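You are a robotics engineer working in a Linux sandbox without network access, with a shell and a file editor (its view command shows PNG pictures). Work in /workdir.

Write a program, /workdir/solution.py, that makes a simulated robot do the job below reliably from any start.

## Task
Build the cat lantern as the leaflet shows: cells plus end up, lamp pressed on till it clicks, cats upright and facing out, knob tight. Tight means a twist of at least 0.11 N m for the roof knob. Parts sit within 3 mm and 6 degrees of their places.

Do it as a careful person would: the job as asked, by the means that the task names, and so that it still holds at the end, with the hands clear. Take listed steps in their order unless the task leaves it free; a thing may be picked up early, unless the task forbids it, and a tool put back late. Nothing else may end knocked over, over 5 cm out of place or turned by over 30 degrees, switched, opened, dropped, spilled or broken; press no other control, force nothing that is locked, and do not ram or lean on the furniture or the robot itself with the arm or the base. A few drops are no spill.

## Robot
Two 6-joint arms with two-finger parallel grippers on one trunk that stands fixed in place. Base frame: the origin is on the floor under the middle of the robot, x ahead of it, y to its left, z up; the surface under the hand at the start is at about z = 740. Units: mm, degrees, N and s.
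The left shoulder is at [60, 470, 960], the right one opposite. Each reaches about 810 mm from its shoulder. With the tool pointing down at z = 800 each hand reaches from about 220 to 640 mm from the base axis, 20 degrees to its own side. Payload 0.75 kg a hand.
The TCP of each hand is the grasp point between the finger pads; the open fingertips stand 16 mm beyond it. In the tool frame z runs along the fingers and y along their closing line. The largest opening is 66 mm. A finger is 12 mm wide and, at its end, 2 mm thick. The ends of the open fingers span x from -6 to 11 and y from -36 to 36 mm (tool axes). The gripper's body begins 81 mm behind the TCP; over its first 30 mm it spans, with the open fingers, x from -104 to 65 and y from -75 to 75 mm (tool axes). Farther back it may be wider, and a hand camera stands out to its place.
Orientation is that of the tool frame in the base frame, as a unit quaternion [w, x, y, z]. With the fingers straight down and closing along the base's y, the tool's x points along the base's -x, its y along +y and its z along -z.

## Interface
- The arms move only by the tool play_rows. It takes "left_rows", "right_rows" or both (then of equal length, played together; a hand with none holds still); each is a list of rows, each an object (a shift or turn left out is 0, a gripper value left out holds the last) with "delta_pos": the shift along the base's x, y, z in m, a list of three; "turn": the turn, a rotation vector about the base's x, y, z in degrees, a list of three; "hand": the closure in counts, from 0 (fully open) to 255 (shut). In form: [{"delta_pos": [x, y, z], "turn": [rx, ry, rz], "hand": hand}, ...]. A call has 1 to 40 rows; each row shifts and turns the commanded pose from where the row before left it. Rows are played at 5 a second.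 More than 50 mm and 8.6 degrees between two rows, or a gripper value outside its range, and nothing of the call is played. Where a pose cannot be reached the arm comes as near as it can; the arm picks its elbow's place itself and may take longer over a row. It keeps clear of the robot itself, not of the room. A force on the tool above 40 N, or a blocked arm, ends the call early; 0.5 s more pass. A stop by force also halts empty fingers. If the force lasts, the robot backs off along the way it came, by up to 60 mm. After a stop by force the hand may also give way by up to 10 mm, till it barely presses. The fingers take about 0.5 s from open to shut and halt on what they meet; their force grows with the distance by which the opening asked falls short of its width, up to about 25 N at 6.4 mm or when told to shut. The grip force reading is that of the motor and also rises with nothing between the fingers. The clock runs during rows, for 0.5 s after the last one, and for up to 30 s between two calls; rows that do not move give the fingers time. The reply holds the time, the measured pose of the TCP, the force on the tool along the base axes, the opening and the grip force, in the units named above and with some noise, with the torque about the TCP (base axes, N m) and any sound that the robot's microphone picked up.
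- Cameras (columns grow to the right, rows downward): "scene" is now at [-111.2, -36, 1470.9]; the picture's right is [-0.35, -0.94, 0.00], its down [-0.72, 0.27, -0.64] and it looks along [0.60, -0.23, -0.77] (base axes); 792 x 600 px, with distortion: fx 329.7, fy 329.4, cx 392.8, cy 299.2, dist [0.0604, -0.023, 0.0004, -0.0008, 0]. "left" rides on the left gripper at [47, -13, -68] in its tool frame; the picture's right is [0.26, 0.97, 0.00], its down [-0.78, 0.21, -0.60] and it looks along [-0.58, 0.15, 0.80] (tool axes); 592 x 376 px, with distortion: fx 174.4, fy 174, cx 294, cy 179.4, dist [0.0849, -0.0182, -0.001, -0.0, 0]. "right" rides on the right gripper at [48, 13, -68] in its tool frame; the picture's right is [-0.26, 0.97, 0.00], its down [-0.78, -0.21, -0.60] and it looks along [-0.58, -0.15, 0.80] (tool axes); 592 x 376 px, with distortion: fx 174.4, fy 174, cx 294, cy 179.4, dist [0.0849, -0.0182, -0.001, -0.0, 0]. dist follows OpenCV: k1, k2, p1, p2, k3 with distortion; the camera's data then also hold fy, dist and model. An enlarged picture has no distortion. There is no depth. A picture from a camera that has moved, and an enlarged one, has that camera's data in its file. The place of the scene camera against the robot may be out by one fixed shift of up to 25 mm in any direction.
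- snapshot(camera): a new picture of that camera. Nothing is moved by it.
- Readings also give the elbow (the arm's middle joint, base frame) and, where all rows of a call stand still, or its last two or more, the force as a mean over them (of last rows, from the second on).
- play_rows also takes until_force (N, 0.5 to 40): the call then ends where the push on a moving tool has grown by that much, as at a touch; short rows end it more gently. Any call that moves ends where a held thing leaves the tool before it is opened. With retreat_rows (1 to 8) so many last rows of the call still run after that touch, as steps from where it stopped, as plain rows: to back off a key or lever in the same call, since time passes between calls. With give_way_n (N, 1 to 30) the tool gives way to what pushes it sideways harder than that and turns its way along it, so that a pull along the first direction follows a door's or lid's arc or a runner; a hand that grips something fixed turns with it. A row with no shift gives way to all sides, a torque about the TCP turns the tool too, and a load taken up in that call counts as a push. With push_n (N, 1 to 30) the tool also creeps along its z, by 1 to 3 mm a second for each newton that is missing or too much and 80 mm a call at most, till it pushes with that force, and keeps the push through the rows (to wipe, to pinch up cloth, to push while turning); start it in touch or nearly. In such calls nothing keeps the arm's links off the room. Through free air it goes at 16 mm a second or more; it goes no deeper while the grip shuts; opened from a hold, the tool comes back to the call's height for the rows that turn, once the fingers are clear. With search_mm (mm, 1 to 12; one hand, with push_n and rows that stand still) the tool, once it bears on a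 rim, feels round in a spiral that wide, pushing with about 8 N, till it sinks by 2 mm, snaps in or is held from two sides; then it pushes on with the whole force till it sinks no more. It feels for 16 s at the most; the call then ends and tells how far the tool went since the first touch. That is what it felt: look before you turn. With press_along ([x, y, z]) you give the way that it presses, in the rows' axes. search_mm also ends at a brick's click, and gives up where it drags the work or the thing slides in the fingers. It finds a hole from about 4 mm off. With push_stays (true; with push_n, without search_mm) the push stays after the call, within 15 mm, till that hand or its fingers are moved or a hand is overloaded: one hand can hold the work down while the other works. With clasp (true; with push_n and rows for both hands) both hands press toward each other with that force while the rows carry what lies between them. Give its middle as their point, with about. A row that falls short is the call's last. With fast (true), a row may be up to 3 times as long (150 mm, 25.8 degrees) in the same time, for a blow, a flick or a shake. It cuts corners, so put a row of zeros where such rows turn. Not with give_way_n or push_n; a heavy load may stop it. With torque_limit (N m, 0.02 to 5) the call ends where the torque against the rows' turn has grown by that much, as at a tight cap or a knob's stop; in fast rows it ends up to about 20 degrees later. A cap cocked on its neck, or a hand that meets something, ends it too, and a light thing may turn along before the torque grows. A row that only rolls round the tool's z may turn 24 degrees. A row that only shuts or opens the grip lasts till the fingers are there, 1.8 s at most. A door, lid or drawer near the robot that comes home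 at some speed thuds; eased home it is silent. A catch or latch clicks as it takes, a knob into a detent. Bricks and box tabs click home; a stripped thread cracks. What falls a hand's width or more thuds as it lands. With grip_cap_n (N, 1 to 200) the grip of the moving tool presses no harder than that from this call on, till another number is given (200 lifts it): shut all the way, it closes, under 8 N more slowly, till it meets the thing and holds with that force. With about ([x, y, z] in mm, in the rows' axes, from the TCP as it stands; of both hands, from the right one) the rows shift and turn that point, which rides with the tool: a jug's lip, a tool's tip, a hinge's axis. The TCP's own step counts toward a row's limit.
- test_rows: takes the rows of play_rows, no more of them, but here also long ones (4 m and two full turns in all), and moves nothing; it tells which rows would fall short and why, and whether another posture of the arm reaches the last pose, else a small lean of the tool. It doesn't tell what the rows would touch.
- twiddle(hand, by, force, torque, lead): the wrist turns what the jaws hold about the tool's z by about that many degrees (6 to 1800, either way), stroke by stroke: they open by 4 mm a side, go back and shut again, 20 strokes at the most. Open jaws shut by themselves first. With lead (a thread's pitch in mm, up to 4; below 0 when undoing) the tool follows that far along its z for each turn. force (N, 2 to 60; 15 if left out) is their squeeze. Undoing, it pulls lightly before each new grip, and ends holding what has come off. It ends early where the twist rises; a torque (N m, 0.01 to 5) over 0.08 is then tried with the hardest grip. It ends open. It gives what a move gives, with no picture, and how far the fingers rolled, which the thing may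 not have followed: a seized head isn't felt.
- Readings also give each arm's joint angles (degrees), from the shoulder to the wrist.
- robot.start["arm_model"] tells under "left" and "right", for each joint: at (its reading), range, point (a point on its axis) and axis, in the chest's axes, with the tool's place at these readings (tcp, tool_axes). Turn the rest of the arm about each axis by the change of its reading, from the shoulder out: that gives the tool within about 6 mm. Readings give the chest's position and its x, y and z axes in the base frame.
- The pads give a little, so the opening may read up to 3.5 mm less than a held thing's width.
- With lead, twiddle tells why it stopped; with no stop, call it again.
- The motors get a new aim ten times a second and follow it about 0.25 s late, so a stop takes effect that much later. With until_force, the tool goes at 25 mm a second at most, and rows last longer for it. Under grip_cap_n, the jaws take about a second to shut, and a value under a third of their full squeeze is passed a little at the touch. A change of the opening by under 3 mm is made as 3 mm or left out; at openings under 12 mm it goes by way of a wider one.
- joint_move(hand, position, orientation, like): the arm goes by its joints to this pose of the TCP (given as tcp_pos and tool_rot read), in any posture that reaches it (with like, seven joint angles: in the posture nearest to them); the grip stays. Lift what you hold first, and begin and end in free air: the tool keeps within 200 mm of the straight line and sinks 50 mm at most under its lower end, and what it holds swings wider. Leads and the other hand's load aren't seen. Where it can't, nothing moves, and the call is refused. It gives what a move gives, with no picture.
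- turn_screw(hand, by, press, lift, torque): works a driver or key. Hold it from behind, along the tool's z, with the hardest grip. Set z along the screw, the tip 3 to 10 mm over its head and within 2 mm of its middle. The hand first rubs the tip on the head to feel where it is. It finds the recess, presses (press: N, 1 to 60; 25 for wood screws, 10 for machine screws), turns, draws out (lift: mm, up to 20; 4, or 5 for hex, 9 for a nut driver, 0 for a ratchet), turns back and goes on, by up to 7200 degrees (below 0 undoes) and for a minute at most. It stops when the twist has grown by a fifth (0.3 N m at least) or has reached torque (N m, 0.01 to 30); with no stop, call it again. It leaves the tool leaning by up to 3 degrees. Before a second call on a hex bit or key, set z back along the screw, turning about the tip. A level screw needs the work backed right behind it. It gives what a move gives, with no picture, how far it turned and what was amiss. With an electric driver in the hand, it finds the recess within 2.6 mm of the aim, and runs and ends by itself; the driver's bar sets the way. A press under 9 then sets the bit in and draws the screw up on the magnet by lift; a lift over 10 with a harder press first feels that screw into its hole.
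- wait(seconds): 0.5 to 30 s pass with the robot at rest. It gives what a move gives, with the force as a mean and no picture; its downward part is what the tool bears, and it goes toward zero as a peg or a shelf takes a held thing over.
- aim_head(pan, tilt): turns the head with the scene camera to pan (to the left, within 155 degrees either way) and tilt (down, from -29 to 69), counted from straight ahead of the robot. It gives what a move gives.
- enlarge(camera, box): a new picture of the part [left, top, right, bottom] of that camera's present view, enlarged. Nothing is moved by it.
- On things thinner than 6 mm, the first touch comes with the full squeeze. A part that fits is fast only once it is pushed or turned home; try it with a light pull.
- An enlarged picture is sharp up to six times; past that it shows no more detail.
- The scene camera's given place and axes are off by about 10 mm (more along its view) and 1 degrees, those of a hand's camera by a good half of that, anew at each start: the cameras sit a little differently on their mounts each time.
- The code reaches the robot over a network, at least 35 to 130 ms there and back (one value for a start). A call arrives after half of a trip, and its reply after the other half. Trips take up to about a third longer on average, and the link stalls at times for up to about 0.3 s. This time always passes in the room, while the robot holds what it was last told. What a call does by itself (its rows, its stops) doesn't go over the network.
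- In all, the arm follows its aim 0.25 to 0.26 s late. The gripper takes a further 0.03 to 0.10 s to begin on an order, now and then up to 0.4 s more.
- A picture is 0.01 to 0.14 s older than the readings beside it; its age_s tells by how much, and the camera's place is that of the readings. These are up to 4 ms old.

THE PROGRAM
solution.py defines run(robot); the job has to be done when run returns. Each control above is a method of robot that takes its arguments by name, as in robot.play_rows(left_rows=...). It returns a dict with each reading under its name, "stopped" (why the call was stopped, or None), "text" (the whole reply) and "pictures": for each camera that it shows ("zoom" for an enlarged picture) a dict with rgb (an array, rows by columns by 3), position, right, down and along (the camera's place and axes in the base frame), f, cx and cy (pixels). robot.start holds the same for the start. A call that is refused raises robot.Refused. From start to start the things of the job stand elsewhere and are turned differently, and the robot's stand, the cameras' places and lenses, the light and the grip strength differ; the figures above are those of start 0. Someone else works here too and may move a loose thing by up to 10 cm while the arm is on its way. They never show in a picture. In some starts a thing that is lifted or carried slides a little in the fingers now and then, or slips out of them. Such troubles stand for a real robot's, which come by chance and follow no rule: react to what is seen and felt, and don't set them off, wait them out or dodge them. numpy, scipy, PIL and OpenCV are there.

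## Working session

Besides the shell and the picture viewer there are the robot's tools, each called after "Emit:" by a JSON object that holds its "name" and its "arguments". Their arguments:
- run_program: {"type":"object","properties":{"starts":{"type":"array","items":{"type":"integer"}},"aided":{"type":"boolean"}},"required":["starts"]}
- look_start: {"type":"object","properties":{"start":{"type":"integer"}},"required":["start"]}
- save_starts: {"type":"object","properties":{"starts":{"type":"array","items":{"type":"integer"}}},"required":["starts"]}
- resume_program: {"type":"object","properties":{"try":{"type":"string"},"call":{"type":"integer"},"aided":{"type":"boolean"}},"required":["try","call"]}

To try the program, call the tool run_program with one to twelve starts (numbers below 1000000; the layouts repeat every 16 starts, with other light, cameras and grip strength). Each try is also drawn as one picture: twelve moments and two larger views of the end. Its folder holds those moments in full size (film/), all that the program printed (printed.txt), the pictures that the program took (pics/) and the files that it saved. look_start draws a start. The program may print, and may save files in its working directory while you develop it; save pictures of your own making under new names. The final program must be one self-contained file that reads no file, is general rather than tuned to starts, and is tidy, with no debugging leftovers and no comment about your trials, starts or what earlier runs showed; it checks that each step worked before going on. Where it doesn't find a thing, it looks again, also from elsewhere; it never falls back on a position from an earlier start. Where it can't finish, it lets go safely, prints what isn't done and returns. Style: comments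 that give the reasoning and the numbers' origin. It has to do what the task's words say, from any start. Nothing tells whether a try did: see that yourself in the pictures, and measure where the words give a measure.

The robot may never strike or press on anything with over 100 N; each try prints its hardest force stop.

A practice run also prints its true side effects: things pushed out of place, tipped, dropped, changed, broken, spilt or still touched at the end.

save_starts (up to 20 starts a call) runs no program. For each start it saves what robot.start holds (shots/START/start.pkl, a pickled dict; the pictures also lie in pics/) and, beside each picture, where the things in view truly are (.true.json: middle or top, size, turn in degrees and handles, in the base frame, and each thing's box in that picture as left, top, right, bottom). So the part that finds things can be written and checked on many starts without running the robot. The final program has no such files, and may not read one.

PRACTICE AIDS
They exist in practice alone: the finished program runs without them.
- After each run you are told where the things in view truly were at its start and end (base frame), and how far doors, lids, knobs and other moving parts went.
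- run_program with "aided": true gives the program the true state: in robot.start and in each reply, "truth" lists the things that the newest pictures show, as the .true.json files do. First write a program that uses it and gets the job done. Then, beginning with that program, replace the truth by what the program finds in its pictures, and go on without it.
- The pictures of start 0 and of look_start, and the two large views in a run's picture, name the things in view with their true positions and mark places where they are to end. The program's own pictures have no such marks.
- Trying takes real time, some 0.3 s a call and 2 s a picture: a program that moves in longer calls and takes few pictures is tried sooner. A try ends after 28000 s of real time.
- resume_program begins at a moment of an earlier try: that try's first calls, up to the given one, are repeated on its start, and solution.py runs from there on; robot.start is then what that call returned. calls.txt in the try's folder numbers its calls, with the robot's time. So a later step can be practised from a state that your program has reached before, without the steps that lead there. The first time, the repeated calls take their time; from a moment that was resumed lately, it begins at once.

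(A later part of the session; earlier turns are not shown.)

```bash
cd /workdir && cat src/60_bench.py
```

```text
# ---------------------------------------------------------------- looking and moving at the bench

class Trouble(Exception):
    """A step did not work."""


def pointing(azimuth, tilt, roll=0):
    """The tool's axes when it leans out by tilt toward azimuth, rolled about its own z."""
    return about(2, azimuth) @ about(1, 180 - tilt) @ about(2, roll)


def around(point, size):
    """The corners of a box that reaches so far from a point."""
    return point + (np.indices((2, 2, 2)).reshape(3, -1).T * 2 - 1) * np.array(size)


class Bench:
    """The robot, the board before it and the things that are known to be there."""

    def __init__(self, robot):
        self.robot = robot
        self.arms = [Arm(robot, 'right'), Arm(robot, 'left')]
        self.eye = Frame(np.eye(4))
        self.deck = Frame(np.eye(4), shape=DECK)
        self.board, self.base = Frame(at(), shape=BOARD), Frame(at(), shape=BASE)
        self.leaflet = Frame(at(*LEAFLET_REST), shape=WEDGE)
        self.parts, self.surveyed = kit_in_holders(), False

    def other(self, arm):
        return self.arms[arm is self.arms[0]]

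    def solids(self):
        return [self.board, self.base, self.deck, *self.parts, *self.arms[0].body, *self.arms[1].body]

    def room(self, without=(), besides=()):
        things = [p for p in self.parts if p.parent is None and p not in without]
        return Room([self.board, self.base, self.deck, self.leaflet, *things, *besides])

    def look(self, arm, points=None, most=6):
        """A picture from an arm's camera, or the scene camera, enlarged on these points."""
        name, camera = (arm.side, arm.camera) if arm else ('scene', self.eye)
        lens = self.robot.start['pictures'][name]
        size = np.array(lens['rgb'].shape[1::-1])
        middle, half = size / 2, size / 2
        if points is not None:
            seen = carry(inv(camera.place()), points)
            flat = np.clip(seen[:, :2] / np.maximum(seen[:, 2:], 1), -2, 2)
            pixels = flat * (1 + lens['dist'][0] * (flat ** 2).sum(1, keepdims=True)) * lens['f']
            pixels = np.clip(pixels + [lens['cx'], lens['cy']], 0, size)
            half = half * np.clip(((np.ptp(pixels, axis=0) + 12) / size).max(), 1 / most, 1)
            middle = np.clip((pixels.min(0) + pixels.max(0)) / 2, half, size - half)
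        reply = self.robot.enlarge(camera=name, box=np.round(np.r_[middle - half, middle + half]).astype(int).tolist())
        return View(reply['pictures']['zoom'], camera)

    def rest_joints(self, arm):
        """Beside the board's end and high over it, where the arm hides nothing from the scene camera."""
        return joints_for(pose((235, 20 * arm.sign, 110), pointing(0, 10)))

    def rest(self, arm):
        if np.abs(arm.q - self.rest_joints(arm)).max() > 3:
            self.travel(arm, self.rest_joints(arm))

    def passable(self, arm, path, room, crowd, berth):
        """Whether the arm and what it holds keep clear along these joint readings, by this share of the margins."""
        poses = np.array([arm.tool_at(q) for q in path])
        tips, roots, palm = hand_points(arm.side, arm.width)
        load = [carry(p.T, p.points) for p in self.parts if p.parent is arm.tool]
        forearms = np.array([T @ arm.wrist(q) for T, q in zip(poses, path)])
        bodies = [(poses, np.concatenate([tips[::3], roots, *load]), 4), (poses, palm, 6),
                  (forearms, FOREARM_POINTS, 10)]
        # Fast rows cut corners, so the farther from its ends, the wider a berth the path needs.
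        gone = norm(poses[:, None, :3, 3] - poses[[0, -1], :3, 3], axis=2).min(1)
        for frames, points, least in bodies:
            for far, margin in ((-1, least), (15, 8), (30, 12), (45, 18)):
                if not room.clear(frames[1:][gone[1:] > far], points, int(margin * berth)).all():
                    return False
            placed = points[::3] @ frames[:, :3, :3].transpose(0, 2, 1) + frames[:, None, :3, 3]
            gaps = crowd.query(placed, distance_upper_bound=41)[0].min(1)
            if (gaps < np.clip(gone * 0.6, 10, 40) * berth)[1:].any():
                return False
        return True

    def route(self, arm, goal):
        """The stops and the pace of a way to these joint readings: straight, over the things or round them."""
        room, other = self.room(), self.other(arm)
        crowd = cKDTree(np.concatenate(
            [carry(other.tool.T, np.concatenate(hand_points(other.side, other.width))),
             carry(other.forearm.T, FOREARM_POINTS),
             *(carry(p.place(), p.points) for p in self.parts if p.parent is other.tool)]))

        def moved(q, rise, back):
            T = arm.tool_at(q)
            for inward in range(0, 200, 15):
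                near = arm.joints(shifted(T, Z * rise - T[:3, 2] * back - inward * heading(q[0])))
                if near[2] > LOWEST[2]:
                    break
            return np.clip(near, LOWEST, HIGHEST)

        detours = [[]]
        for rise, back in ((50, 0), (0, 70), (100, 0), (50, 120), (160, 0)):
            first, last = moved(arm.q, rise, back), moved(goal, rise, back)
            detours += [[first], [last], [first, last]]
        detours += [[first, self.rest_joints(arm), last] for first, last in detours[3::3]]
        # Among tall things the hand may have to go and come along its fingers.
        outs, ins = ([], [moved(arm.q, 0, 35)]), ([goal], [moved(goal, 0, 35), goal])
        routes = [out + detour + last for detour in detours for out in outs for last in ins]
        # Where there is no wide way, a narrow one is taken slowly.
        for berth, stops in ((berth, stops) for berth in (1, 0.5) for stops in routes):
            # About 10 mm lie between the checked poses, by how far a degree of each joint takes the hand.
            path = np.concatenate([np.linspace(a, b, int(np.abs((b - a) * [9, 9, 7, 4, 4, 2]).max() / 10) + 2)[1:]
                                   for a, b in zip([arm.q] + stops, stops)])
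            if self.passable(arm, np.r_[[arm.q], path], room, crowd, berth):
                #dbg dbg('travel',arm.side,len(stops),goal,'NARROW'*(berth<1))
                return stops, berth ** 1.5
        return None

    def get_clear(self, arm):
        """Lifts a hand, and what it holds, straight out from among the things."""
        load = [carry(part.place(), part.points) for part in self.parts if part.parent is arm.tool]
        points = np.concatenate([carry(arm.tool.T, hand_points(arm.side, arm.width)[0]), *load])
        rise = (self.room().height(points, 12) - points[:, 2]).max() + 8
        #dbg if rise>0: dbg('GET CLEAR',arm.side,rise)
        if rise > 0:
            arm.slide(shifted(arm.tool.T, Z * rise), 6, free=False)

    def travel(self, arm, goal):
        """Takes an arm to these joint readings.  A hand that is hemmed in rises first."""
        arm.goal, way = goal, self.route(arm, goal)
        if way is None:
            self.get_clear(arm)
            way = self.route(arm, goal)
        if way is None:
            raise Trouble(f'no clear way for the {arm.side} arm')
        if arm.swing(*way)['stopped']:
            raise Trouble(f'the {arm.side} arm met something on its way')

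    def find_board(self):
        """Clears the view, and finds the board with the scene camera."""
        for arm in self.arms:
            arm.swing([self.rest_joints(arm)])
        self.robot.aim_head(pan=0, tilt=50)
        for _ in range(3):
            picture = self.robot.enlarge(camera='scene', box=[132, 90, 660, 490])['pictures']['zoom']
            # The search spans 220 mm round the middle of both arms' reach, over a table 740 mm high.
            self.eye.T = at(-430, 60, TABLE_Z - 740) @ camera_pose(picture)
            things = [self.board, self.base, *self.parts]
            if register(View(picture, self.eye), self.eye, things, [], 220) > 0.45:
                break
        else:
            raise Trouble('the board with the kit is not in view')
        self.find_leaflet(View(picture, self.eye))
        self.deck.T = self.eye.T @ inv(camera_pose(picture))
        self.deck.T = at(*self.deck.T[:2, 3], TABLE_Z - 740, bearing(self.deck.T[:, 0]))
        for arm in self.arms:
            arm.stand = self.deck.T @ arm.shoulder
            arm.update()

    def find_leaflet(self, view):
        """Puts the leaflet in place of the wedge that has stood for it."""
        tries = [Frame(at(*LEAFLET_REST) @ at(y=y), spread((20, 25, 0.3), (0.1, 0.5, 6)), shape=LEAFLET)
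                 for y in (-60, 0, 60)]
        fits = [fit([view], [leaflet], [leaflet], self.parts)[0] for leaflet in tries]
        #dbg dbg('leaflet',fits,tries[np.argmax(fits)].T[:3,3])
        if max(fits) > 0.75:
            self.leaflet = tries[np.argmax(fits)]

    def calibrate(self, arm):
        """Looks at the board with the wrist in several postures."""
        things = [self.board, self.base, *self.parts]
        aim = np.array([10, 190, 20] if arm.sign > 0 else [0, -40, 10])
        outward = bearing(aim - arm.stand[:3, 3])
        for aside, tilt, roll in ((0, 25, 0), (0, 45, 75), (50, 40, -20), (-45, 35, 10), (0, 15, -80), (0, 55, -10)):
            R = pointing(outward + aside * arm.sign, tilt, roll)
            poses = np.array([pose(aim - R[:, 2] * far, R) for far in range(150, 330, 15)])
            good = self.room().takes_hand(poses, arm.side, WIDEST, (60, 60, 60))
            good &= room_in_joints(arm.joints(poses)) > 0
            if not good.any():
                continue
            self.travel(arm, arm.joints(poses[good][0]))
            view = self.look(arm, around(aim, (110, 110, 20)), most=1.6)
            if arm.sightings:
                arm.tool.cov = arm.tool_doubt()
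                agree, _, (arm.tool.cov,) = fit([view], things, [arm.tool], self.solids())
            else:
                agree = register(view, arm.tool, things, arm.body, 100)
            #dbg dbg('cal',arm.side,agree,change_of(arm.tool_at(arm.q),arm.tool.T)); keep(view,things,self.solids(),'cal')
            if agree > 0.45:
                arm.calibrate()
            arm.update()
        if len(arm.sightings) < 4:
            raise Trouble(f'the {arm.side} camera does not make out the board')
        self.deck.T = arm.base() @ inv(arm.shoulder)

    def vantage(self, arm, point, eyes):
        """Joint readings that put an arm's camera at one of these places, with the point in plain view."""
        outward = bearing(point - arm.stand[:3, 3])
        turns = np.array([pointing(outward + aside, tilt, roll) for aside in (0, -40, 40, -90, 90)
                          for tilt in range(0, 80, 15) for roll in range(-150, 151, 30)])
        poses = np.tile(np.eye(4), (len(eyes), len(turns), 1, 1))
        poses[..., :3, :3] = turns
        poses[..., :3, 3] = np.array(eyes)[:, None] - turns @ arm.camera.T[:3, 3]
        poses = poses.reshape(-1, 4, 4)
        # The fingers fill the picture's lower part, so the point should show well above its middle.
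        lenses = poses @ arm.camera.T
        seen = unit(((point - lenses[:, :3, 3])[:, None] @ lenses[:, :3, :3])[:, 0])
        aslant = np.arccos(seen @ unit(np.array([0, -0.42, 1]))) / RAD
        q = arm.joints(poses)
        cost = aslant + 0.1 * np.abs(q - arm.q).max(1) + 10 * (np.arange(len(poses)) // len(turns))
        good = np.flatnonzero((aslant < 20) & (room_in_joints(q) > 0))
        good = good[self.room().takes_hand(poses[good], arm.side, arm.width, (25, 25, 25))]
        return q[good[np.argmin(cost[good])]] if len(good) else None

    def covers(self):
        """The robot's own parts, which may hide things."""
        return [self.deck, *self.arms[0].body, *self.arms[1].body]

    def known(self):
        """The things whose edges should show in a picture."""
        return [self.board, self.base, *self.parts] + [self.leaflet] * (self.leaflet.shape is LEAFLET)

    def locate_tool(self, arm, view):
        """Finds an arm's pose from the known things in a view of its camera, and learns from it.

        Returns False if the things should show in the view, but do not.
        """
        arm.tool.cov = arm.tool_doubt() + SCATTER
        things = [self.board, self.base, *(p for p in self.parts if p.parent is None)]
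        agree, count, (cov,) = fit([view], things, [arm.tool], self.solids())
        #dbg dbg('  tool',arm.side,agree,count,change_of(arm.tool_at(arm.q),arm.tool.T))
        if agree < 0.45 or count < 150:
            arm.update()
            return count < 150
        seen, arm.tool.cov = arm.camera.place(), cov
        arm.calibrate()
        arm.anchor(seen)
        return True

    def follow_board(self):
        """The board slides under a sideways push of some newtons; then all else moves against it."""
        view = self.look(None, around(0 * Z, (BOARD_X, BOARD_Y, 0)))
        room = Frame(np.eye(4))
        view.camera = Frame(self.eye.T, parent=room)
        for shift, far in ((1.5, False), (12, False), (5, True)):
            room.T, room.cov = np.eye(4), spread((shift, shift, 0.02), (0.002, 0.002, shift / 6))
            if far:
                room.T = board_offsets(view, [self.board, self.base], self.covers(), 120, range(-30, 31, 3))[0]
            agree = fit([view], [self.board, self.base], [room], self.solids())[0]
            if agree > 0.5:
                break
        moved = norm(change_of(np.eye(4), room.T) * [1, 1, 0, 0, 0, BOARD_Y * RAD])
        #dbg if moved>.3 or agree<.6: dbg('  board',agree,change_of(np.eye(4), room.T))
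        if agree > 0.5 and moved > 0.7:
            for arm in self.arms:
                arm.shift(room.T)
            beside = [p for p in self.parts if p.parent is None and (np.abs(p.middle()[:2]) > [BOARD_X, BOARD_Y]).any()]
            for thing in [self.eye, self.deck, self.leaflet, *beside]:
                thing.T = room.T @ thing.T

    def overview(self):
        """Enlarged pictures of the whole table from the scene camera, whose pose they refine."""
        for arm in self.arms:
            self.rest(arm)
            # Wide open, the fingers hide least from the hand's camera.
            if arm.width < WIDEST - 2:
                arm.grip(WIDEST)
        if self.surveyed:
            self.follow_board()
        self.surveyed = True
        views = [self.look(None, around((x, y, 0), (120, 165, 0))).freeze(self.covers())
                 for x in (-125, 85) for y in (-330, 0, 330)]
        for _ in range(2):
            self.eye.cov = transfer(self.eye.T) @ spread(1.5, 0.5) @ transfer(self.eye.T).T
            fit(views, [self.board, self.base, *self.parts], [self.eye], [], wide=False)
        return views

    def near_view(self, arm, point, eyes, size):
        """A view round a point from the first of these places that an arm's camera reaches, in a list; else none."""
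        q = self.vantage(arm, point, eyes)
        if q is None:
            return []
        try:
            self.rest(self.other(arm))
            self.travel(arm, q)
        except Trouble:
            return []
        view = self.look(arm, around(point, size), most=3)
        self.locate_tool(arm, view)
        return [note_light(view.freeze(self.covers()), self.board, self.known())]

    def views_from_above(self, points):
        """Views of these points of the table, each taken by the nearer arm."""
        views = []
        for arm in self.arms:
            for point in (np.array([x, y, 10]) for x, y in points if (y > 50) == (arm.sign > 0)):
                home = unit((arm.stand[:3, 3] - point) * [1, 1, 0])
                eyes = [point + Z * 220 + home * k for k in (0, 50, 100, 160)]
                views += self.near_view(arm, point, eyes, (125, 125, 20))
        return views

    def second_look(self, part):
        """A slanting view of a part from near by, from a side where little hides it."""
        room, points, middle = Room(self.known()), carry(part.T, part.points[::7]), part.middle()

        def hidden(eye):
            lines = points + np.linspace(0.02, 1, 60)[:, None, None] * (eye - points)
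            return round((room.height(lines) > lines[..., 2]).any(0).mean(), 1)

        eyes = sorted((middle + (110 + part.shape.radius) * unit(heading(azimuth) + Z * slope)
                       for slope in (1, 2) for azimuth in range(0, 360, 30)), key=hidden)
        arms = sorted(self.arms, key=lambda arm: norm(arm.stand[:3, 3] - middle))
        size = 30 + part.shape.radius
        return self.near_view(arms[0], middle, eyes, size) or self.near_view(arms[1], middle, eyes, size)

    def search(self, wanted, hints):
        """Looks for parts of the wanted kinds, first at the hints.  Returns those found, and strikes them off."""
        found, doubtful, checked = [], [], []
        points = [(x, y) for x, ys in ((-150, (-300, -70, 140, 350)), (90, (-300, -70, 140, 300, 420))) for y in ys]
        for hint in hints:
            hint.cov = doubt_at(hint, 1.5, (2, 2, 6))
        if hints:
            points.sort(key=lambda point: norm(point - hints[0].middle()[:2]))
        elsewhere = [(x, y) for x in (-190, -30, 140) for y in (-400, -185, 35, 245, 450)]
        tiles = [note_light(view, self.board, self.known()) for view in self.overview()]
        views = list(tiles)

        def is_new(part, others):
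            return part.kind in wanted and not any(overlap(part, other) for other in others)

        def take(searched, least, hints):
            """Accepts the guesses that rate over least, and keeps weaker ones for a second look."""
            room = Room([thing for thing in self.known() if thing not in found])
            for seen, part in identify(wanted, searched, views, self.known(), room, hints) if wanted else []:
                if seen > least and is_new(part, self.parts):
                    #dbg dbg('found',part.kind.name,seen,part.middle(),angle_between(part.T[:3,2],Z))
                    wanted.remove(part.kind)
                    self.parts.append(part)
                    found.append(part)
                elif seen > 0.2:
                    doubtful.append((seen, part))

        # Stray edges of like colour can bear out nearly half of an outline, so a sure find needs more than that.
        for batch in (points[:2], points[2:], elsewhere) if hints else (points, elsewhere):
            above = self.views_from_above(batch) if wanted else []
            views += above
            for k, searched in enumerate([tiles] + [[view] for view in above]):
                take(searched, 0.56, () if k else hints)
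            most = len(checked) + 2 + 2 * len(wanted)
            for seen, part in sorted(doubtful, key=lambda guess: -guess[0]):
                if len(checked) < most and is_new(part, self.parts + [c for c in checked if c.kind is part.kind]):
                    #dbg dbg('doubtful',part.kind.name,seen,part.middle(),angle_between(part.T[:3,2],Z))
                    checked.append(part)
                    near = self.second_look(part)
                    #dbg for v in near: keep(v,[part],self.known(),'second')
                    views += near
                    take(near, 0.5, [part])
        take(views, 0.42, [*hints, *checked])
        return found

    def find(self, kinds, hints=()):
        """Finds a part for each of these kinds.  hints are parts in poses where one may well be."""
        wanted, found = list(kinds), []
        # A thing that is moved during a search shows in two places, and is only found by the next.
        for _ in range(2):
            found += self.search(wanted, hints)
            if not wanted:
                return found
        raise Trouble(f'a {wanted[0].name} is nowhere to be seen')

    def measure(self, arm, part, guesses, bearers=(), focus=None):
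        """Measures a part against an arm's tool; returns whether it is made out.

        guesses are poses with their covariances, the likeliest first; a later one has to fit clearly
        better.  The hand's camera gives the finest measure across its view, and the scene camera the depth.
        """
        part.T = guesses[0][0]
        wide = self.look(arm, around(part.middle(), 110), most=1.6)
        if not self.locate_tool(arm, wide):
            self.follow_board()
            self.locate_tool(arm, wide)
        points = np.concatenate([carry(part.place() @ inv(part.T) @ T, part.points[::5]) for T, _ in guesses])
        views = [self.look(None, points), self.look(arm, np.r_[points, around(part.middle(), 20)], most=5)]
        if focus is not None:
            views.append(self.look(arm, focus, most=5))
        # The scene camera's pose was found on the board, and holds less well high over it.
        eye = views[0].camera = Frame(self.eye.T, spread(0.3 + max(part.middle()[2], 0) / 300, 0.001))
        solids, weights = self.solids(), [0.5, 1, 1][:len(views)]

        def agreement():
            agree = [Outline(view, [part], solids).agreement() for view in views]
            #dbg part.note=[(round(float(a.mean()),2),len(a)) for a in agree if len(a)]
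            # Seen edge on, a panel looks the same however it has tipped; so no view may speak against it.
            if part.kind is PANELS and any(len(a) > 60 and a.mean() < 0.33 for a in agree):
                return 0
            return np.dot(weights, [a.sum() for a in agree]) / (np.dot(weights, [len(a) for a in agree]) + 15)

        tried = []
        for part.T, part.cov in guesses:
            fit(views, [part], [part], solids)
            if part.kind is PANELS and find_slide(part, views, solids):
                fit(views, [part], [part], solids, wide=False)
            tried.append((agreement() - 0.05 * bool(tried), part.T, part.cov))
            if max(t[0] for t in tried) > (0.6 if tried[1:] and part.kind is not PANELS else 0.82):
                break
        _, part.T, part.cov = max(tried, key=lambda t: t[0])
        if part.kind is POSTS:
            find_slide(part, views, solids)
            if focus is None:
                find_spin(part, views, solids)
        for bearer in bearers:
            fit(views, [bearer], [bearer], solids)
        arm.tool.cov = SCATTER
        things = [self.board, self.base, part, *bearers]
        fit(views + [wide], things, [arm.tool, eye, part, *bearers], solids, wide=False)
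        arm.anchor(arm.camera.place())
        # A post's grooves, black in black, make up half of its edges and may not show.
        seen = agreement() > (0.35 if part.kind is POSTS else 0.42)
        #dbg dbg('  measure',part.kind.name,part.note,np.array([t[0] for t in tried]),change_of(guesses[0][0],part.T))
        #dbg for v in views: keep(v,things,solids,part.kind.name)
        if not seen:
            part.T = guesses[0][0]
        return seen
```

```bash
cd /workdir && cat src/45_hand.py src/40_arm.py src/25_gripper.py; cat dev/x5.py; cat build.py
```

```text
# ---------------------------------------------------------------- an arm

SAG = np.array([0, 0.13, 0.17, 0.8, 0.8, 0.8])       # degrees that a joint gives per N m
PLAY = np.array([0.12, 0.14, 0.1, 0.18, 0.2, 0.17])  # degrees that friction leaves it behind its command,
DRAG = np.array([0, 0.09, 0.08, 0.1, 0.1, 0.1])      # and how many more per N m
WOBBLE = spread(0.6, 0.18)                           # how far any move strays from its aim, by chance
WIDEST = 66.0
# What is unknown of an arm at first: the zeros of its joints, its shoulder's place against the
# board (as far as the scene camera is off) and its camera's place on the hand.
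DOUBT = np.array([0.6, 0.6, 0.6, 2.5, 2.5, 2.5, 15, 15, 5, 0.3, 0.3, 1.5, 5, 5, 5, 0.6, 0.6, 0.6])
SCATTER = spread(0.4, 0.15)                          # what a calibrated arm is still off by


def quaternion_pose(position, q):
    return pose(position, Rotation.from_quat(np.roll(q, -1)).as_matrix())


def camera_pose(picture):
    axes = np.array([picture['right'], picture['down'], picture['along']]).T
    return pose(picture['position'], Rotation.from_matrix(axes).as_matrix())


class Arm:
    """An arm, its calibration against the board, and moves that allow for its soft joints."""

    def __init__(self, robot, side):
        self.robot, self.side = robot, side
        self.sign = 1 if side == 'left' else -1
        self.shoulder = at(60, 470 * self.sign, 960)
        self.stand = self.shoulder
        self.errors, self.doubt, self.sightings = np.zeros(18), np.diag(DOUBT ** 2), []
        self.local = np.eye(4)
        self.cap, self.sounds, self.goal, self.shunned = 200, [], None, []
        self.tool = Frame(np.eye(4))
        self.lens = inv(self.reading(robot.start)) @ camera_pose(robot.start['pictures'][side])
        self.camera = Frame(self.lens, parent=self.tool)
        self.fingers = [Frame(np.eye(4), parent=self.tool, shape=shape) for shape in FINGERS]
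        self.forearm = Frame(np.eye(4), shape=LOWER_ARM)
        self.body = [*self.fingers, Frame(np.eye(4), parent=self.tool, shape=PALMS[side]), self.forearm]
        self.read(robot.start)
        # For each joint an offset and factors on its sag and its play; then how far off self.sent may be.
        self.habits = np.repeat([0.0, 1, 1], 6)
        self.habit_doubt = np.diag(np.repeat([0.04, 0.15, 0.2, 0], 6) ** 2)
        self.lose_track()

    def reading(self, reply):
        return quaternion_pose(reply[self.side + '_tcp_pos'], reply[self.side + '_tool_rot'])

    def read(self, reply):
        """Takes the readings.  Joint angles and tool pose are both rounded, so they are averaged."""
        q = np.delete(reply[self.side + '_joint angles'], 2) * np.array([-self.sign, 1, 1] * 2)
        q[5] *= -self.sign
        T, told = chain(q)[0], inv(self.shoulder) @ self.reading(reply)
        J = leverage(q, T[:3, 3])
        miss = np.r_[told[:3, 3] - T[:3, 3], turn_of(told @ inv(T))]
        self.q = q + np.linalg.solve(J.T @ J + 2 * np.eye(6), J.T @ miss)
        self.width = reply[self.side + '_gripper_width']
        self.twist = -np.dot(reply[self.side + '_torque'], self.reading(reply)[:3, 2])
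        self.sounds += [reply['heard']] if reply.get('heard') else []
        #dbg self.force = np.array(reply[self.side + '_ft_force'])
        self.update()

    def update(self):
        self.tool.T = self.tool_at(self.q)
        self.camera.T = nudged(self.lens, self.errors[12:])
        for finger, way in zip(self.fingers, (1, -1)):
            finger.T = at(y=way * self.width / 2)
        self.forearm.T = self.tool.T @ self.wrist(self.q)

    def wrist(self, q):
        """The forearm's end in the tool's frame."""
        q = q + self.errors[:6]
        return pose(-HAND * Z, about(2, -q[..., 5]) @ about(1, -q[..., 4]))

    def base(self):
        return self.local @ nudged(self.stand, self.errors[6:12])

    def tool_at(self, q):
        """Where the tool truly is, in the board's frame, at these joint readings."""
        return self.base() @ chain(q + self.errors[:6])[0]

    def joints(self, T):
        return joints_for(inv(self.base()) @ T) - self.errors[:6]

    def camera_at(self, q):
        """The camera's pose at these readings, and how it changes with each of the errors."""
        T = chain(q + self.errors[:6])[0] @ nudged(self.lens, self.errors[12:])
        J = np.kron(np.eye(2), T[:3, :3].T) @ leverage(q + self.errors[:6], T[:3, 3])
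        return nudged(self.stand, self.errors[6:12]) @ T, np.c_[J, transfer(T), np.eye(6)]

    def tool_doubt(self):
        J = transfer(inv(self.camera.T)) @ self.camera_at(self.q)[1]
        return J @ self.doubt @ J.T + SCATTER

    def calibrate(self):
        """Adds the tool's pose as just measured, and finds the errors that explain all such poses."""
        J = transfer(self.camera.T)
        self.sightings.append((self.q, self.camera.place(), np.linalg.inv(J @ (self.tool.cov + SCATTER) @ J.T)))
        for _ in range(3):
            information, pull = np.diag(DOUBT ** -2), -self.errors / DOUBT ** 2
            for q, seen, weight in self.sightings:
                T, J = self.camera_at(q)
                miss = change_of(T, seen)
                weight = weight / (1 + miss @ weight @ miss / 12)
                information, pull = information + J.T @ weight @ J, pull + J.T @ weight @ miss
            self.doubt = np.linalg.inv(information)
            self.errors = self.errors + self.doubt @ pull
        self.local = np.eye(4)
        self.update()

    def shift(self, motion):
        """Carries all that is known of the arm's place along with a motion against the board."""
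        self.stand, self.local = motion @ self.stand, np.eye(4)
        self.sightings = [(q, motion @ seen, weight) for q, seen, weight in self.sightings]
        self.update()

    def anchor(self, seen):
        """Makes the readings agree, in postures near this one, with the camera's pose as seen."""
        self.update()
        self.local = nudged(np.eye(4), change_of(np.eye(4), seen @ inv(self.camera.place()) @ self.local))
        self.update()

    def lag(self, q, way, push=0 * Z):
        """The matrix that gives, from the habits, how far each joint stays behind its command.

        way is the sign of each joint's motion, and push the force (N) that the tool is to exert.
        """
        load = weight_on_joints(q) + leverage(q, chain(q)[0][:3, 3])[:3].T @ push / -(1000 * RAD)
        return np.hstack([np.eye(6), np.diag(-SAG * load), np.diag(way * (PLAY + DRAG * np.abs(load)))])

    def command_for(self, q, push=0):
        """The commanded pose that keeps the arm at rest at these readings, pushing down by so many newtons."""
        return chain(q + self.lag(q, 0, -Z * push) @ self.habits)[0]

    def lose_track(self):
        """Guesses the commanded pose anew, after the robot has changed it by itself."""
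        self.sent = self.command_for(self.q)
        self.habit_doubt[18:], self.habit_doubt[:, 18:] = 0, 0
        self.habit_doubt[18:, 18:] = spread(8, 0.5)

    def learn(self, command, way):
        """A Kalman filter's step: the joints that were sliding at a move's end show their lag."""
        sliding = np.abs(way) > 0.9
        J = leverage(self.q, chain(self.q)[0][:3, 3])
        back = np.linalg.solve(J.T @ J + 0.01 * np.eye(6), J.T)
        H = np.hstack([self.lag(self.q, way), back])[sliding]
        miss = (command - self.q)[sliding] - H[:, :18] @ self.habits
        noise = (back @ WOBBLE @ back.T + 0.07 ** 2 * np.eye(6))[np.ix_(sliding, sliding)]
        self.habit_doubt[:6, :6] += 0.01 ** 2 * np.eye(6)
        surprise = miss @ np.linalg.solve(H @ self.habit_doubt @ H.T + noise, miss)
        #dbg if surprise>15: dbg('   surprise',self.side,surprise,miss,sliding*1)
        if surprise > 40:
            self.habit_doubt[18:, 18:] += spread(3, 0.3)
        gain = self.habit_doubt @ H.T @ np.linalg.inv(H @ self.habit_doubt @ H.T + noise)
        step = gain @ miss
        self.habits += step[:18]
        self.sent = pose(self.sent[:3, 3] - step[18:21], turn(-step[21:]) @ self.sent[:3, :3])
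        self.habit_doubt -= gain @ H @ self.habit_doubt

    def follow(self, path, free=True, push=0, **stops):
        """Moves through these joint readings, a row for each, and returns the last reply.

        Each joint is commanded ahead by its lag, and by its share of a downward push (N): a
        command that merely lay deeper would shove sideways too, as the joints are not equally
        stiff.  The last row takes push and play back, or the joints would creep on.  Only free
        moves are learned from.
        """
        path = np.array([self.q, *path])
        last, commands = len(path) - 1, []
        forces = np.minimum(np.arange(last + 1) / min(last, 3), 1)[:, None] * -Z * push
        aims = np.array([q + (self.lag(q, 0, f) - self.lag(q, 0)) @ self.habits for q, f in zip(path, forces)])
        for k in range(1, last + 1):
            way = np.clip((aims[min(k + 1, last)] - aims[max(k - 3, 0)]) / 0.05, -1, 1)
            commands.append(path[k] + self.lag(path[k], way, forces[k]) @ self.habits)
        reply = self.send([chain(q)[0] for q in commands + commands[-1:] * 2] + [self.command_for(path[-1])], **stops)
        if free and not reply['stopped']:
            self.learn(commands[-1], way * ((self.q - path[max(last - 3, 0)]) * way > 0.05))
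        return reply

    def send(self, poses, **stops):
        """Plays rows that take the commanded pose through these poses of the shoulder's frame."""
        rows = []
        for T in poses:
            shift, swing = T[:3, 3] - self.sent[:3, 3], turn_of(T @ inv(self.sent))
            count = int(max(norm(shift) / 49, norm(swing) / 8.5)) + 1
            rows += [{'delta_pos': (shift / count / 1000).tolist(), 'turn': (swing / count).tolist()}] * count
            self.sent = T
        for start in range(0, len(rows), 40):
            reply = self.robot.play_rows(**{self.side + '_rows': rows[start:start + 40]}, **stops)
            self.read(reply)
            # A row that falls short ends the call too, but only the text says so.
            reply['stopped'] = reply['stopped'] or 'out of reach' in reply['text']
            if reply['stopped']:
                self.lose_track()
                break
        return reply

    def swing(self, stops, pace=1):
        """Goes by the joints through these joint readings; at pace 1 nearly as fast as rows may.

        The arm cuts corners and swings past its goal, so the rows grow shorter toward both ends.
        """
        fine = np.concatenate([[self.q], *(np.linspace(a, b, 9)[1:] for a, b in zip([self.q, *stops], stops))])
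        poses = [chain(q)[0] for q in fine]
        steps = np.array([change_of(a, b) for a, b in zip(poses, poses[1:])])
        length = np.cumsum([0, *np.maximum(norm(steps[:, :3], axis=1) / 42, norm(steps[:, 3:], axis=1) / 8) + 1e-6])
        marks = [0]
        for end in length[8::8]:
            while marks[-1] < end:
                gone, left = marks[-1], length[-1] - marks[-1]
                marks.append(min(end, gone + pace * min(1, 0.2 + 0.45 * gone, 0.08 + 0.4 * left)))
        return self.follow(np.transpose([np.interp(marks[1:], length, joint) for joint in fine.T]))

    def slide(self, T, pace=15, free=True, push=0):
        """Goes straight to a tool pose, by pace mm a row."""
        change = change_of(self.tool.T, T)
        count = int(max(norm(change[:3]) / pace, norm(change[3:]) / 4)) + 1
        shares = [*np.arange(1, count) / count, *[1 - 0.25 / count] * int(norm(change[:3]) > 6), 1]
        return self.follow([self.joints(nudged(self.tool.T, change * share)) for share in shares], free, push)

    def grip(self, width, most=200):
        """Sets the opening; 0 shuts the fingers, with their full force or with so many newtons at most."""
        counts = int(np.clip(round(255 * (1 - width / WIDEST)), 0, 255))
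        cap, self.cap = {'grip_cap_n': most} if most != self.cap else {}, most
        self.read(self.robot.play_rows(**{self.side + '_rows': [{'hand': counts}]}, **cap))
# ---------------------------------------------------------------- kinematics
# Lengths as in robot.start["arm_model"].  Joints: waist, shoulder, elbow, forearm roll, wrist
# pitch, wrist roll.  The limits keep some degrees from the joints' ends, from a straight elbow
# (11 degrees) and from a straight wrist, where the robot's own solver might change posture.

UPPER_ARM, FOREARM, HAND = np.array([59.55, 0, 300]), 300, 199.744
LOWEST = np.array([-120, -60, 20, -160, 10, -168])
HIGHEST = np.array([120, 66, 160, 160, 120, 168])


def about(axis, angle):
    """Rotation matrices about the coordinate axis 0, 1 or 2, for any number of angles."""
    c, s = np.cos(np.asarray(angle) * RAD), np.sin(np.asarray(angle) * RAD)
    R = np.zeros(c.shape + (3, 3))
    i, j = (axis + 1) % 3, (axis + 2) % 3
    R[..., axis, axis], R[..., i, i], R[..., j, j], R[..., i, j], R[..., j, i] = 1, c, c, -s, s
    return R


def chain(q):
    """The tool's pose in the shoulder's frame, and a point and the axis of each joint."""
    R = [about(2, q[0])]
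    for axis, angle in zip((1, 1, 2, 1, 2), q[1:]):
        R.append(R[-1] @ about(axis, angle))
    elbow = R[1] @ UPPER_ARM
    wrist = elbow + R[2][:, 2] * FOREARM
    points = np.array([0 * Z, 0 * Z, elbow, wrist, wrist, wrist])
    axes = np.array([r[:, k] for r, k in zip(R, (2, 1, 1, 2, 1, 2))])
    return pose(wrist + R[5][:, 2] * HAND, R[5]), points, axes


def leverage(q, point):
    """How a point on the tool shifts (mm) and turns (degrees) with a degree of each joint: 6 x 6."""
    _, points, axes = chain(q)
    return np.c_[np.cross(axes, point - points) * RAD, axes].T


def joints_for(T):
    """The joints, elbow up, that give these tool poses; a straight elbow where out of reach."""
    wrist = T[..., :3, 3] - T[..., :3, 2] * HAND
    upper, crank = norm(UPPER_ARM), np.arctan2(UPPER_ARM[0], UPPER_ARM[2])
    bend = np.arccos(np.clip(((wrist ** 2).sum(-1) - upper ** 2 - FOREARM ** 2) / (2 * upper * FOREARM), -1, 1))
    lean = (np.arctan2(norm(wrist[..., :2], axis=-1), wrist[..., 2])
            - np.arctan2(FOREARM * np.sin(bend), upper + FOREARM * np.cos(bend)))
    waist = np.arctan2(wrist[..., 1], wrist[..., 0])
    M = np.swapaxes(about(2, waist / RAD) @ about(1, (lean + bend) / RAD), -1, -2) @ T[..., :3, :3]
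    return np.stack([waist, lean - crank, bend + crank, np.arctan2(M[..., 1, 2], M[..., 0, 2]),
                     np.arccos(np.clip(M[..., 2, 2], -1, 1)), np.arctan2(M[..., 2, 1], -M[..., 2, 0])], -1) / RAD


def room_in_joints(q):
    return np.minimum(q - LOWEST, HIGHEST - q).min(-1)


def weight_on_joints(q):
    """The torques (N m) of the arm's own weight, from the masses of a ViperX 300's links."""
    T, points, axes = chain(q)
    elbow, wrist = points[2:4]
    masses = ((1, 0.79, 0.68 * elbow), (2, 0.32, elbow + 0.35 * (wrist - elbow)),
              (3, 0.41, elbow + 0.84 * (wrist - elbow)), (4, 0.115, wrist + 45 * T[:3, 2]),
              (5, 0.6, wrist + 120 * T[:3, 2] - 12 * T[:3, 0]))
    return sum(kg * 0.00981 * (np.cross(Z, middle - points) * axes).sum(1) * (np.arange(6) <= link)
               for link, kg, middle in masses)
# ---------------------------------------------------------------- the robot and the room
# The hand is measured in the scene camera's pictures and given in the tool's frame.

def box(x0, x1, y0, y1, z0, z1):
    return loft([(slab(x0, x1, y0, y1), z0), (slab(x0, x1, y0, y1), z1)], GREY)


def finger(way):
    """A finger whose tip touches y = 0, from sections (z, x from, x to, y from, y to)."""
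    sections = [(-78, -15, 21, 7, 32), (-56, -27, 25, 7.4, 33), (-42, -22.8, 20, 6, 27.7), (16, -1.6, 8.5, 0, 1.7)]
    return loft([(slab(x0, x1, *sorted((way * y0, way * y1))), z) for z, x0, x1, y0, y1 in sections], GREY)


FINGERS = [finger(1), finger(-1)]
# The rail, the wrist, the housing and its stalk on the back of the hand, and the hand's camera.
PALMS = {side: joined(box(-20, 22, -75, 75, -111, -75), box(-28, 28, -28, 28, -200, -111),
                      box(-106, -55, -23, 23, -142, -92), box(-55, -20, -18, 18, -135, -88),
                      box(34, 66, y - 15, y + 15, -92, -60)) for side, y in (('left', -13), ('right', 13))}
LOWER_ARM = box(-42, 42, -34, 34, -300, 22)
PINCH = np.array([3.4, 0, 11])                   # the middle of the pads, 5 mm behind the tips
DECK = box(-150, 180, -620, 620, 700, 835)       # the plate that the arms stand on, in the robot's frame
# The leaflet leans back by 30.5 degrees behind the board.  The wedge holds it wherever it may stand there.
LEAFLET = loft([(slab(0.59 * z, 0.59 * z + 4, -211, 211), z) for z in np.linspace(0, 262, 19)], WHITE)
LEAFLET_REST = (180, 35, TABLE_Z + 1)
WEDGE = loft([(slab(z / 2 - 42, 200, -310, 310), z) for z in range(0, 300, 20)], WHITE)
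# fault injection: the fingers let a post and a panel go during a lift or on the way
SKIP=[CELLS,LAMPS,DIFFUSERS,FRAMES,ROOFS,KNOBS]
Builder.tighten_knob=lambda s,k:None
_F={'n':{},'mode':None,'plan':None}
_pick=Builder.pick; _slide=Arm.slide; _swing=Arm.swing; _take=Builder.take
def pick(s,part,arm,grip,width):
    if _F['plan'] is None:
        r=_F['r']=np.random.default_rng(int(abs(s.bench.eye.T[0,3]*1000)))
        _F['plan']={(PANELS,int(r.integers(1,3))):'lift',(POSTS,int(r.integers(1,4))):'lift',(POSTS,int(r.integers(5,8))):'carry',(PANELS,int(r.integers(4,7))):'carry'}
    _F['n'][part.kind]=_F['n'].get(part.kind,0)+1
    _F['part'],_F['mode']=part,_F['plan'].get((part.kind,_F['n'][part.kind]))
    return _pick(s,part,arm,grip,width)
def drop(arm):
    dbg('INJECT',_F['mode'],_F['part'].kind.name,_F['part'].middle()); _F['mode']=None
    arm.grip(_F['part'].width+12); arm.grip(0); return {'stopped':'injected'}
def slide(s,T,*a,**k):
    if _F['mode']=='lift' and _F['part'].parent is s.tool:
        _slide(s,shifted(s.tool.T,Z*_F['r'].uniform(16,30)),7); return drop(s)
    return _slide(s,T,*a,**k)
def swing(s,stops,*a):
    if _F['mode']=='carry' and _F['part'].parent is s.tool:
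        _swing(s,[s.q+(stops[0]-s.q)*_F['r'].uniform(.2,.9)],*a); return drop(s)
    return _swing(s,stops,*a)
Builder.pick,Arm.slide,Arm.swing=pick,slide,swing
import glob,sys,re,pickle,base64,zlib
# build.py                             -> final solution.py
# build.py dev [file.py] [RUN:CALL]... -> with the logging harness, an experiment, and states for resume_program
src='\n\n'.join(open(f).read() for f in sorted(glob.glob('/workdir/src/*.py')))
if len(sys.argv)>1:
    src=re.sub(r'(?m)^(\s*)#dbg ',r'\1',src)
    src+=open('/workdir/dev/state.py').read()+'\nSKIP=[]\n'; S={}
    for f in sys.argv[2:]:
        if ':' not in f: src+='\n'+open(f).read(); continue
        run,call=f.split(':'); d='/workdir/runs/'+run
        r=[x[2] for x in pickle.load(open(d+'/log.pkl','rb'))[:int(call)+1] if 't' in x[2]][-1]
        S[round(r['t'],1)]=pickle.load(open(d+'/states.pkl','rb'))[int(call)]
    src+='\nSTATES=pickle.loads(zlib.decompress(base64.b64decode(%r)))\n'%base64.b64encode(zlib.compress(pickle.dumps(S)))
    src+=open('/workdir/dev/harness.py').read()
else:
    src=re.sub(r'(?m)^\s*#dbg .*\n','',src)
compile(src,'solution.py','exec')
open('/workdir/solution.py','w').write(src); print(len(src.split('\n')),'lines')
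```

```bash
cd /workdir && cat tr.sh; ls runs; for d in runs/022_*; do echo == $d; grep -E "INJECT|TROUBLE|GAVE|found" $d/out.txt | grep -v -E "found (cell|lamp|diffuser|roof|knob)" | cut -c1-150 | awk '!s[substr($0,index($0,"TROUBLE"))]++ || !/TROUBLE/' | head -24; done
```

```text
#!/bin/bash
# tr.sh RUN : troubles per start
for d in runs/$1_start*; do echo -n "${d#runs/}: "; grep -E "TROUBLE|BLOCKED|GAVE|NARROW|GET CLEAR|doubtful|Traceback|reply" $d/out.txt | grep -v -E "heard|torque|twist" | sed -E 's/ +/ /g; s/^ ?[0-9.]+ //; s/\[[^]]*\]//g' | cut -c1-90 | awk '{printf "%s | ", $0} END{print ""}' | cut -c1-900; done
002_start0
003_start11
003_start4
004_start5
005_start10
005_start7
006_start10
007_start10
008_start16
008_start17
009_start18
009_start19
009_start20
009_start21
009_start22
009_start23
009_start24
010_start25
010_start26
010_start27
010_start28
010_start29
010_start30
010_start31
011_start21
011_start23
011_start24
011_start26
012_start21
013_start21
013_start23
013_start24
013_start26
014_start21
015_start21
016_start21
017_start21
018_start32
018_start33
018_start34
018_start35
018_start36
018_start37
018_start39
018_start40
018_start42
018_start43
018_start45
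018_start46
019_start49
019_start50
019_start51
019_start52
019_start53
019_start54
019_start57
019_start59
019_start60
019_start61
019_start62
019_start63
020_start64
020_start65
020_start66
020_start67
020_start68
020_start71
020_start72
020_start74
020_start75
020_start76
020_start77
020_start79
021_start64
021_start65
021_start66
021_start67
021_start68
021_start71
021_start72
021_start74
022_start101
022_start102
022_start103
022_start104
022_start105
022_start106
022_start110
022_start111
023_start80
023_start81
023_start82
023_start83
023_start84
023_start85
023_start86
023_start88
023_start89
023_start91
023_start93
023_start94
024_start113
024_start114
024_start115
024_start116
024_start119
024_start120
024_start121
024_start122
024_start123
024_start125
024_start126
024_start132
025_start118
025_start139
025_start141
025_start148
025_start152
025_start87
025_start90
025_start92
025_start95
025_start96
025_start97
025_start99
== runs/022_start101
 225.9 #93 INJECT lift post [ 45.97 171.34  71.37]
 228.2 #95 TROUBLE the post is not where it was
 337.1 #176 INJECT carry post [-2.44 92.77 74.86]
 339.2 #178 TROUBLE the right arm met something on its way
 358.0 #192 found post 0.72 [-2.81 91.51 45.36] 0.35
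 595.1 #337 INJECT lift panel [ -5.57 325.28  65.38]
 597.2 #339 TROUBLE the panel is not where it was
 784.8 #466 INJECT carry panel [102.24 243.16  79.75]
 817.0 #488 found panel 0.63 [168.58 294.33  -4.61] 95.17
 817.0 #488 TROUBLE no hand can bring a panel to its place
 817.0 #488 GAVE UP no hand can bring a panel to its place
== runs/022_start102
 226.8 #109 INJECT lift post [ -9.35 171.93  70.33]
 233.6 #116 TROUBLE the post cannot be made out in the hand
 258.8 #132 TROUBLE the post has turned in the fingers
 410.8 #241 INJECT carry post [ 47.93 124.59 107.96]
 412.9 #243 TROUBLE the right arm met something on its way
 418.2 #249 TROUBLE the post is not where it was
 437.0 #262 found post 0.57 [40.66 79.36 20.23] 86.09
 475.9 #267 TROUBLE the post has moved
 742.1 #445 INJECT lift panel [ -5.7  325.28  61.44]
 744.1 #447 TROUBLE the panel is not where it was
 970.9 #590 INJECT carry panel [-31.03 184.2  147.92]
 972.7 #592 TROUBLE the left arm met something on its way
 992.5 #607 found panel 0.70 [ 26.73 135.01  11.07] 106.63
 992.5 #607 TROUBLE no hand can bring a panel to its place
 992.5 #607 GAVE UP no hand can bring a panel to its place
== runs/022_start103
 294.0 #142 INJECT lift post [101.66 122.64  70.16]
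 295.9 #144 TROUBLE the post is not where it was
 444.0 #252 INJECT carry post [56.66 45.25 78.49]
 446.1 #254 TROUBLE the right arm met something on its way
 469.2 #269 found post 0.63 [57.29 45.95 45.78] 0.53
 630.2 #358 INJECT lift panel [ -4.49 245.61  61.32]
 632.1 #360 TROUBLE the panel is not where it was
 716.5 #415 INJECT carry panel [  4.03  24.28 167.38]
1264.3 #532 found panel 0.50 [ 29.76 363.22  22.72] 90.70
1334.2 #560 found panel 0.53 [ 30.57 363.23  22.56] 89.93
1349.7 #566 TROUBLE the panel has moved
1374.7 #586 TROUBLE the fingers did not get hold of the panel
1755.3 #678 found panel 0.52 [ 11.87 360.92  34.55] 168.75
2591.3 #875 GAVE UP a panel is nowhere to be seen
== runs/022_start104
 207.4 #71 INJECT lift post [103.07 120.58  72.35]
 210.0 #73 TROUBLE the post is not where it was
 214.8 #79 TROUBLE the post has moved
 330.7 #160 INJECT carry post [ -6.66 173.3  143.71]
 332.7 #162 TROUBLE the right arm met something on its way
 358.5 #182 found post 0.67 [ -4.61 103.12  13.21] 107.32
 631.7 #353 INJECT lift panel [ -6.94 325.35  60.39]
 633.5 #355 TROUBLE the panel is not where it was
 923.9 #556 INJECT carry panel [ 52.35 243.61 111.16]
 926.5 #558 TROUBLE the left arm met something on its way
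 954.4 #578 found panel 0.73 [ 64.13 242.49  14.28] 91.17
== runs/022_start105
 177.9 #61 INJECT lift post [ -8.53 120.91  64.58]
 179.8 #63 TROUBLE the post is not where it was
 185.4 #69 TROUBLE the post has moved
 330.0 #180 INJECT carry post [106.42 125.5   93.77]
 332.0 #182 TROUBLE the right arm met something on its way
 553.5 #251 found post 0.62 [53.93 83.86  9.72] 88.35
 809.8 #405 INJECT lift panel [ 49.01 245.17  57.38]
 811.6 #407 TROUBLE the panel is not where it was
 849.5 #432 TROUBLE the panel cannot be made out in the hand
 944.9 #468 TROUBLE the panel has turned in the fingers
1193.6 #644 INJECT carry panel [103.59 245.19  92.24]
== runs/022_start106
 197.4 #91 INJECT lift post [101.67 172.36  66.27]
 199.3 #93 TROUBLE the post is not where it was
 315.8 #174 INJECT carry post [102.94 120.76 127.44]
 319.0 #176 TROUBLE the left arm met something on its way
 342.9 #196 found post 0.58 [ 47.96 147.89   8.86] 90.55
 342.9 #196 TROUBLE no hand can bring a post to its place
 342.9 #196 GAVE UP no hand can bring a post to its place
== runs/022_start110
 187.5 #63 INJECT lift post [ -8.06 174.23  68.19]
 190.4 #65 TROUBLE the post is not where it was
 381.0 #207 INJECT carry post [ 98.66 119.77  94.39]
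 383.1 #209 TROUBLE the right arm met something on its way
 407.6 #228 found post 0.53 [173.87 122.84  -4.66] 90.62
 407.6 #228 TROUBLE no hand can bring a post to its place
 407.6 #228 GAVE UP no hand can bring a post to its place
== runs/022_start111
 250.2 #127 INJECT lift post [ -7.3  123.01  71.48]
 252.1 #129 TROUBLE the post is not where it was
 320.6 #177 INJECT carry post [ 41.99 178.53  99.99]
 322.5 #179 TROUBLE the left arm met something on its way
 345.7 #199 found post 0.58 [-11.4  141.93   8.61] 89.87
 605.5 #361 INJECT lift panel [ -5.62 245.12  57.08]
 607.5 #363 TROUBLE the panel is not where it was
 685.7 #414 INJECT carry panel [108.68 337.9   74.5 ]
 716.8 #438 TROUBLE the fingers did not get hold of the panel
 724.8 #443 TROUBLE the panel cannot be made out in the hand
 921.7 #529 GAVE UP the panel cannot be made out in the hand
```

```bash
cd /workdir/dev && time python p3.py 0 7 2>&1 | tail -12; cd .. && cat dev/harness.py | head -80
```

```text
0 71s {'pass': 1, 'strokes': [(152, 7), (320, 0), (320, 0)], 'wring': (0, array([ 50.,  34.,  64.,   0.,  81., -10.]), array([-0.1,  0. , -0. , -0. ,  0. , 11.9]))} sim 906 ['cell: travel left 3  NARROW']
7 56s {'pass': 3, 'strokes': [(160, 0), (320, 0), (320, 0)], 'wring': (0, array([32., 22., 85., -0., 73., -8.]), array([-0.1,  0. , -0. , -0. , -0. , 11.9]))} sim 840 []

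# ---- dev harness (not part of the final program)
import resource, pickle, time, builtins, traceback, sys
np.set_printoptions(precision=2,suppress=True,linewidth=200)
_T0=time.time(); _LIMIT=8400
ALL=[]; _OUT=[]; _LOG=[]; _STATE={'t':0,'n':0,'pic':0}
def dbg(*a):
    _OUT.append('%6.1f #%d '%(_STATE['t'],_STATE['n'])+' '.join(('%.2f'%x if isinstance(x,(float,np.floating)) else str(x)) for x in a))
    with open('out.txt','a') as f: f.write(_OUT[-1]+'\n')
def overlay(v,things,others=(),title=''):
    im=v.smooth.copy()
    if things:
        o=Outline(v,list(things),list(others),most=1500); ok=o.agreement()
        for q,a in zip(o.pixels,ok): cv2.circle(im,tuple(np.round(q*8).astype(int)),5,(0,255,0) if a else (255,0,255),-1,cv2.LINE_AA,3)
    cv2.putText(im,title,(3,14),0,.5,(0,255,255),1)
    return im
def keep(v,things,others=(),title=''):
    _STATE['pic']+=1
    cv2.imwrite('o%04d_%d.jpg'%(_STATE['n'],_STATE['pic']),overlay(v,things,others,'#%d %s'%(_STATE['n'],title))[...,::-1],[1,88])
class Spy:
    def __init__(s,r):
        s._r=r; s.start=r.start; s.Refused=r.Refused; s.state=None
        if r.start.get('t',0)>0:
            s.state=STATES[min(STATES,key=lambda t:abs(t-r.start['t']))]; s.start=fat(s.state['start'])
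        _LOG.append(('start',{},s.start))
    def __getattr__(s,n):
        f=getattr(s._r,n)
        def g(**k):
            if time.time()-_T0>_LIMIT: raise TimeoutError('dev limit')
            r=f(**k); _STATE['n']+=1; _STATE['t']=r.get('t',_STATE['t'])
            c={a:b for a,b in r.items() if a!='pictures'}
            c['pictures']={a:{x:y for x,y in p.items() if x!='rgb'} for a,p in r.get('pictures',{}).items()}
            _LOG.append((n,k,c))
            extra=[x for x in r['text'].split('\n') if x.split(':')[0] not in r and 'joints allow' not in x and x.strip()]
            if n not in('enlarge','snapshot') and(r.get('stopped') or extra): dbg('   reply',n,r.get('stopped'),extra)
            return r
        return g
_SAVED={}
def mark(b): dbg('  mem',resource.getrusage(0).ru_maxrss//1024); _SAVED[_STATE['n']]=dump_state(b); pickle.dump(_SAVED,open('states.pkl','wb'))
_survey=Builder.survey
def survey(self):
    if self.bench.robot.state: load_state(self.bench,self.bench.robot.state)
    else: _survey(self)
Builder.survey=survey
_run=run
def run(robot):
    t=time.time(); c=time.process_time()
    try: _run(Spy(robot))
    except Exception: dbg(traceback.format_exc())
    finally:
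        pickle.dump(_LOG,open('log.pkl','wb'))
        dbg('END real %.0f cpu %.0f'%(time.time()-t,time.process_time()-c))
        builtins.print(_OUT[-1][:100]+"".join(x[-300:] for x in _OUT if "Traceback" in x))
real	2m7.801s
user	2m4.419s
sys	0m2.506s
```

```bash
cd /workdir && python build.py dev && cp -r src old/src_026 && df -h /workdir | tail -1 && du -sh runs
```

```text
2595 lines
/dev/vda        252G   20G   62G  25% /
16G	runs
```

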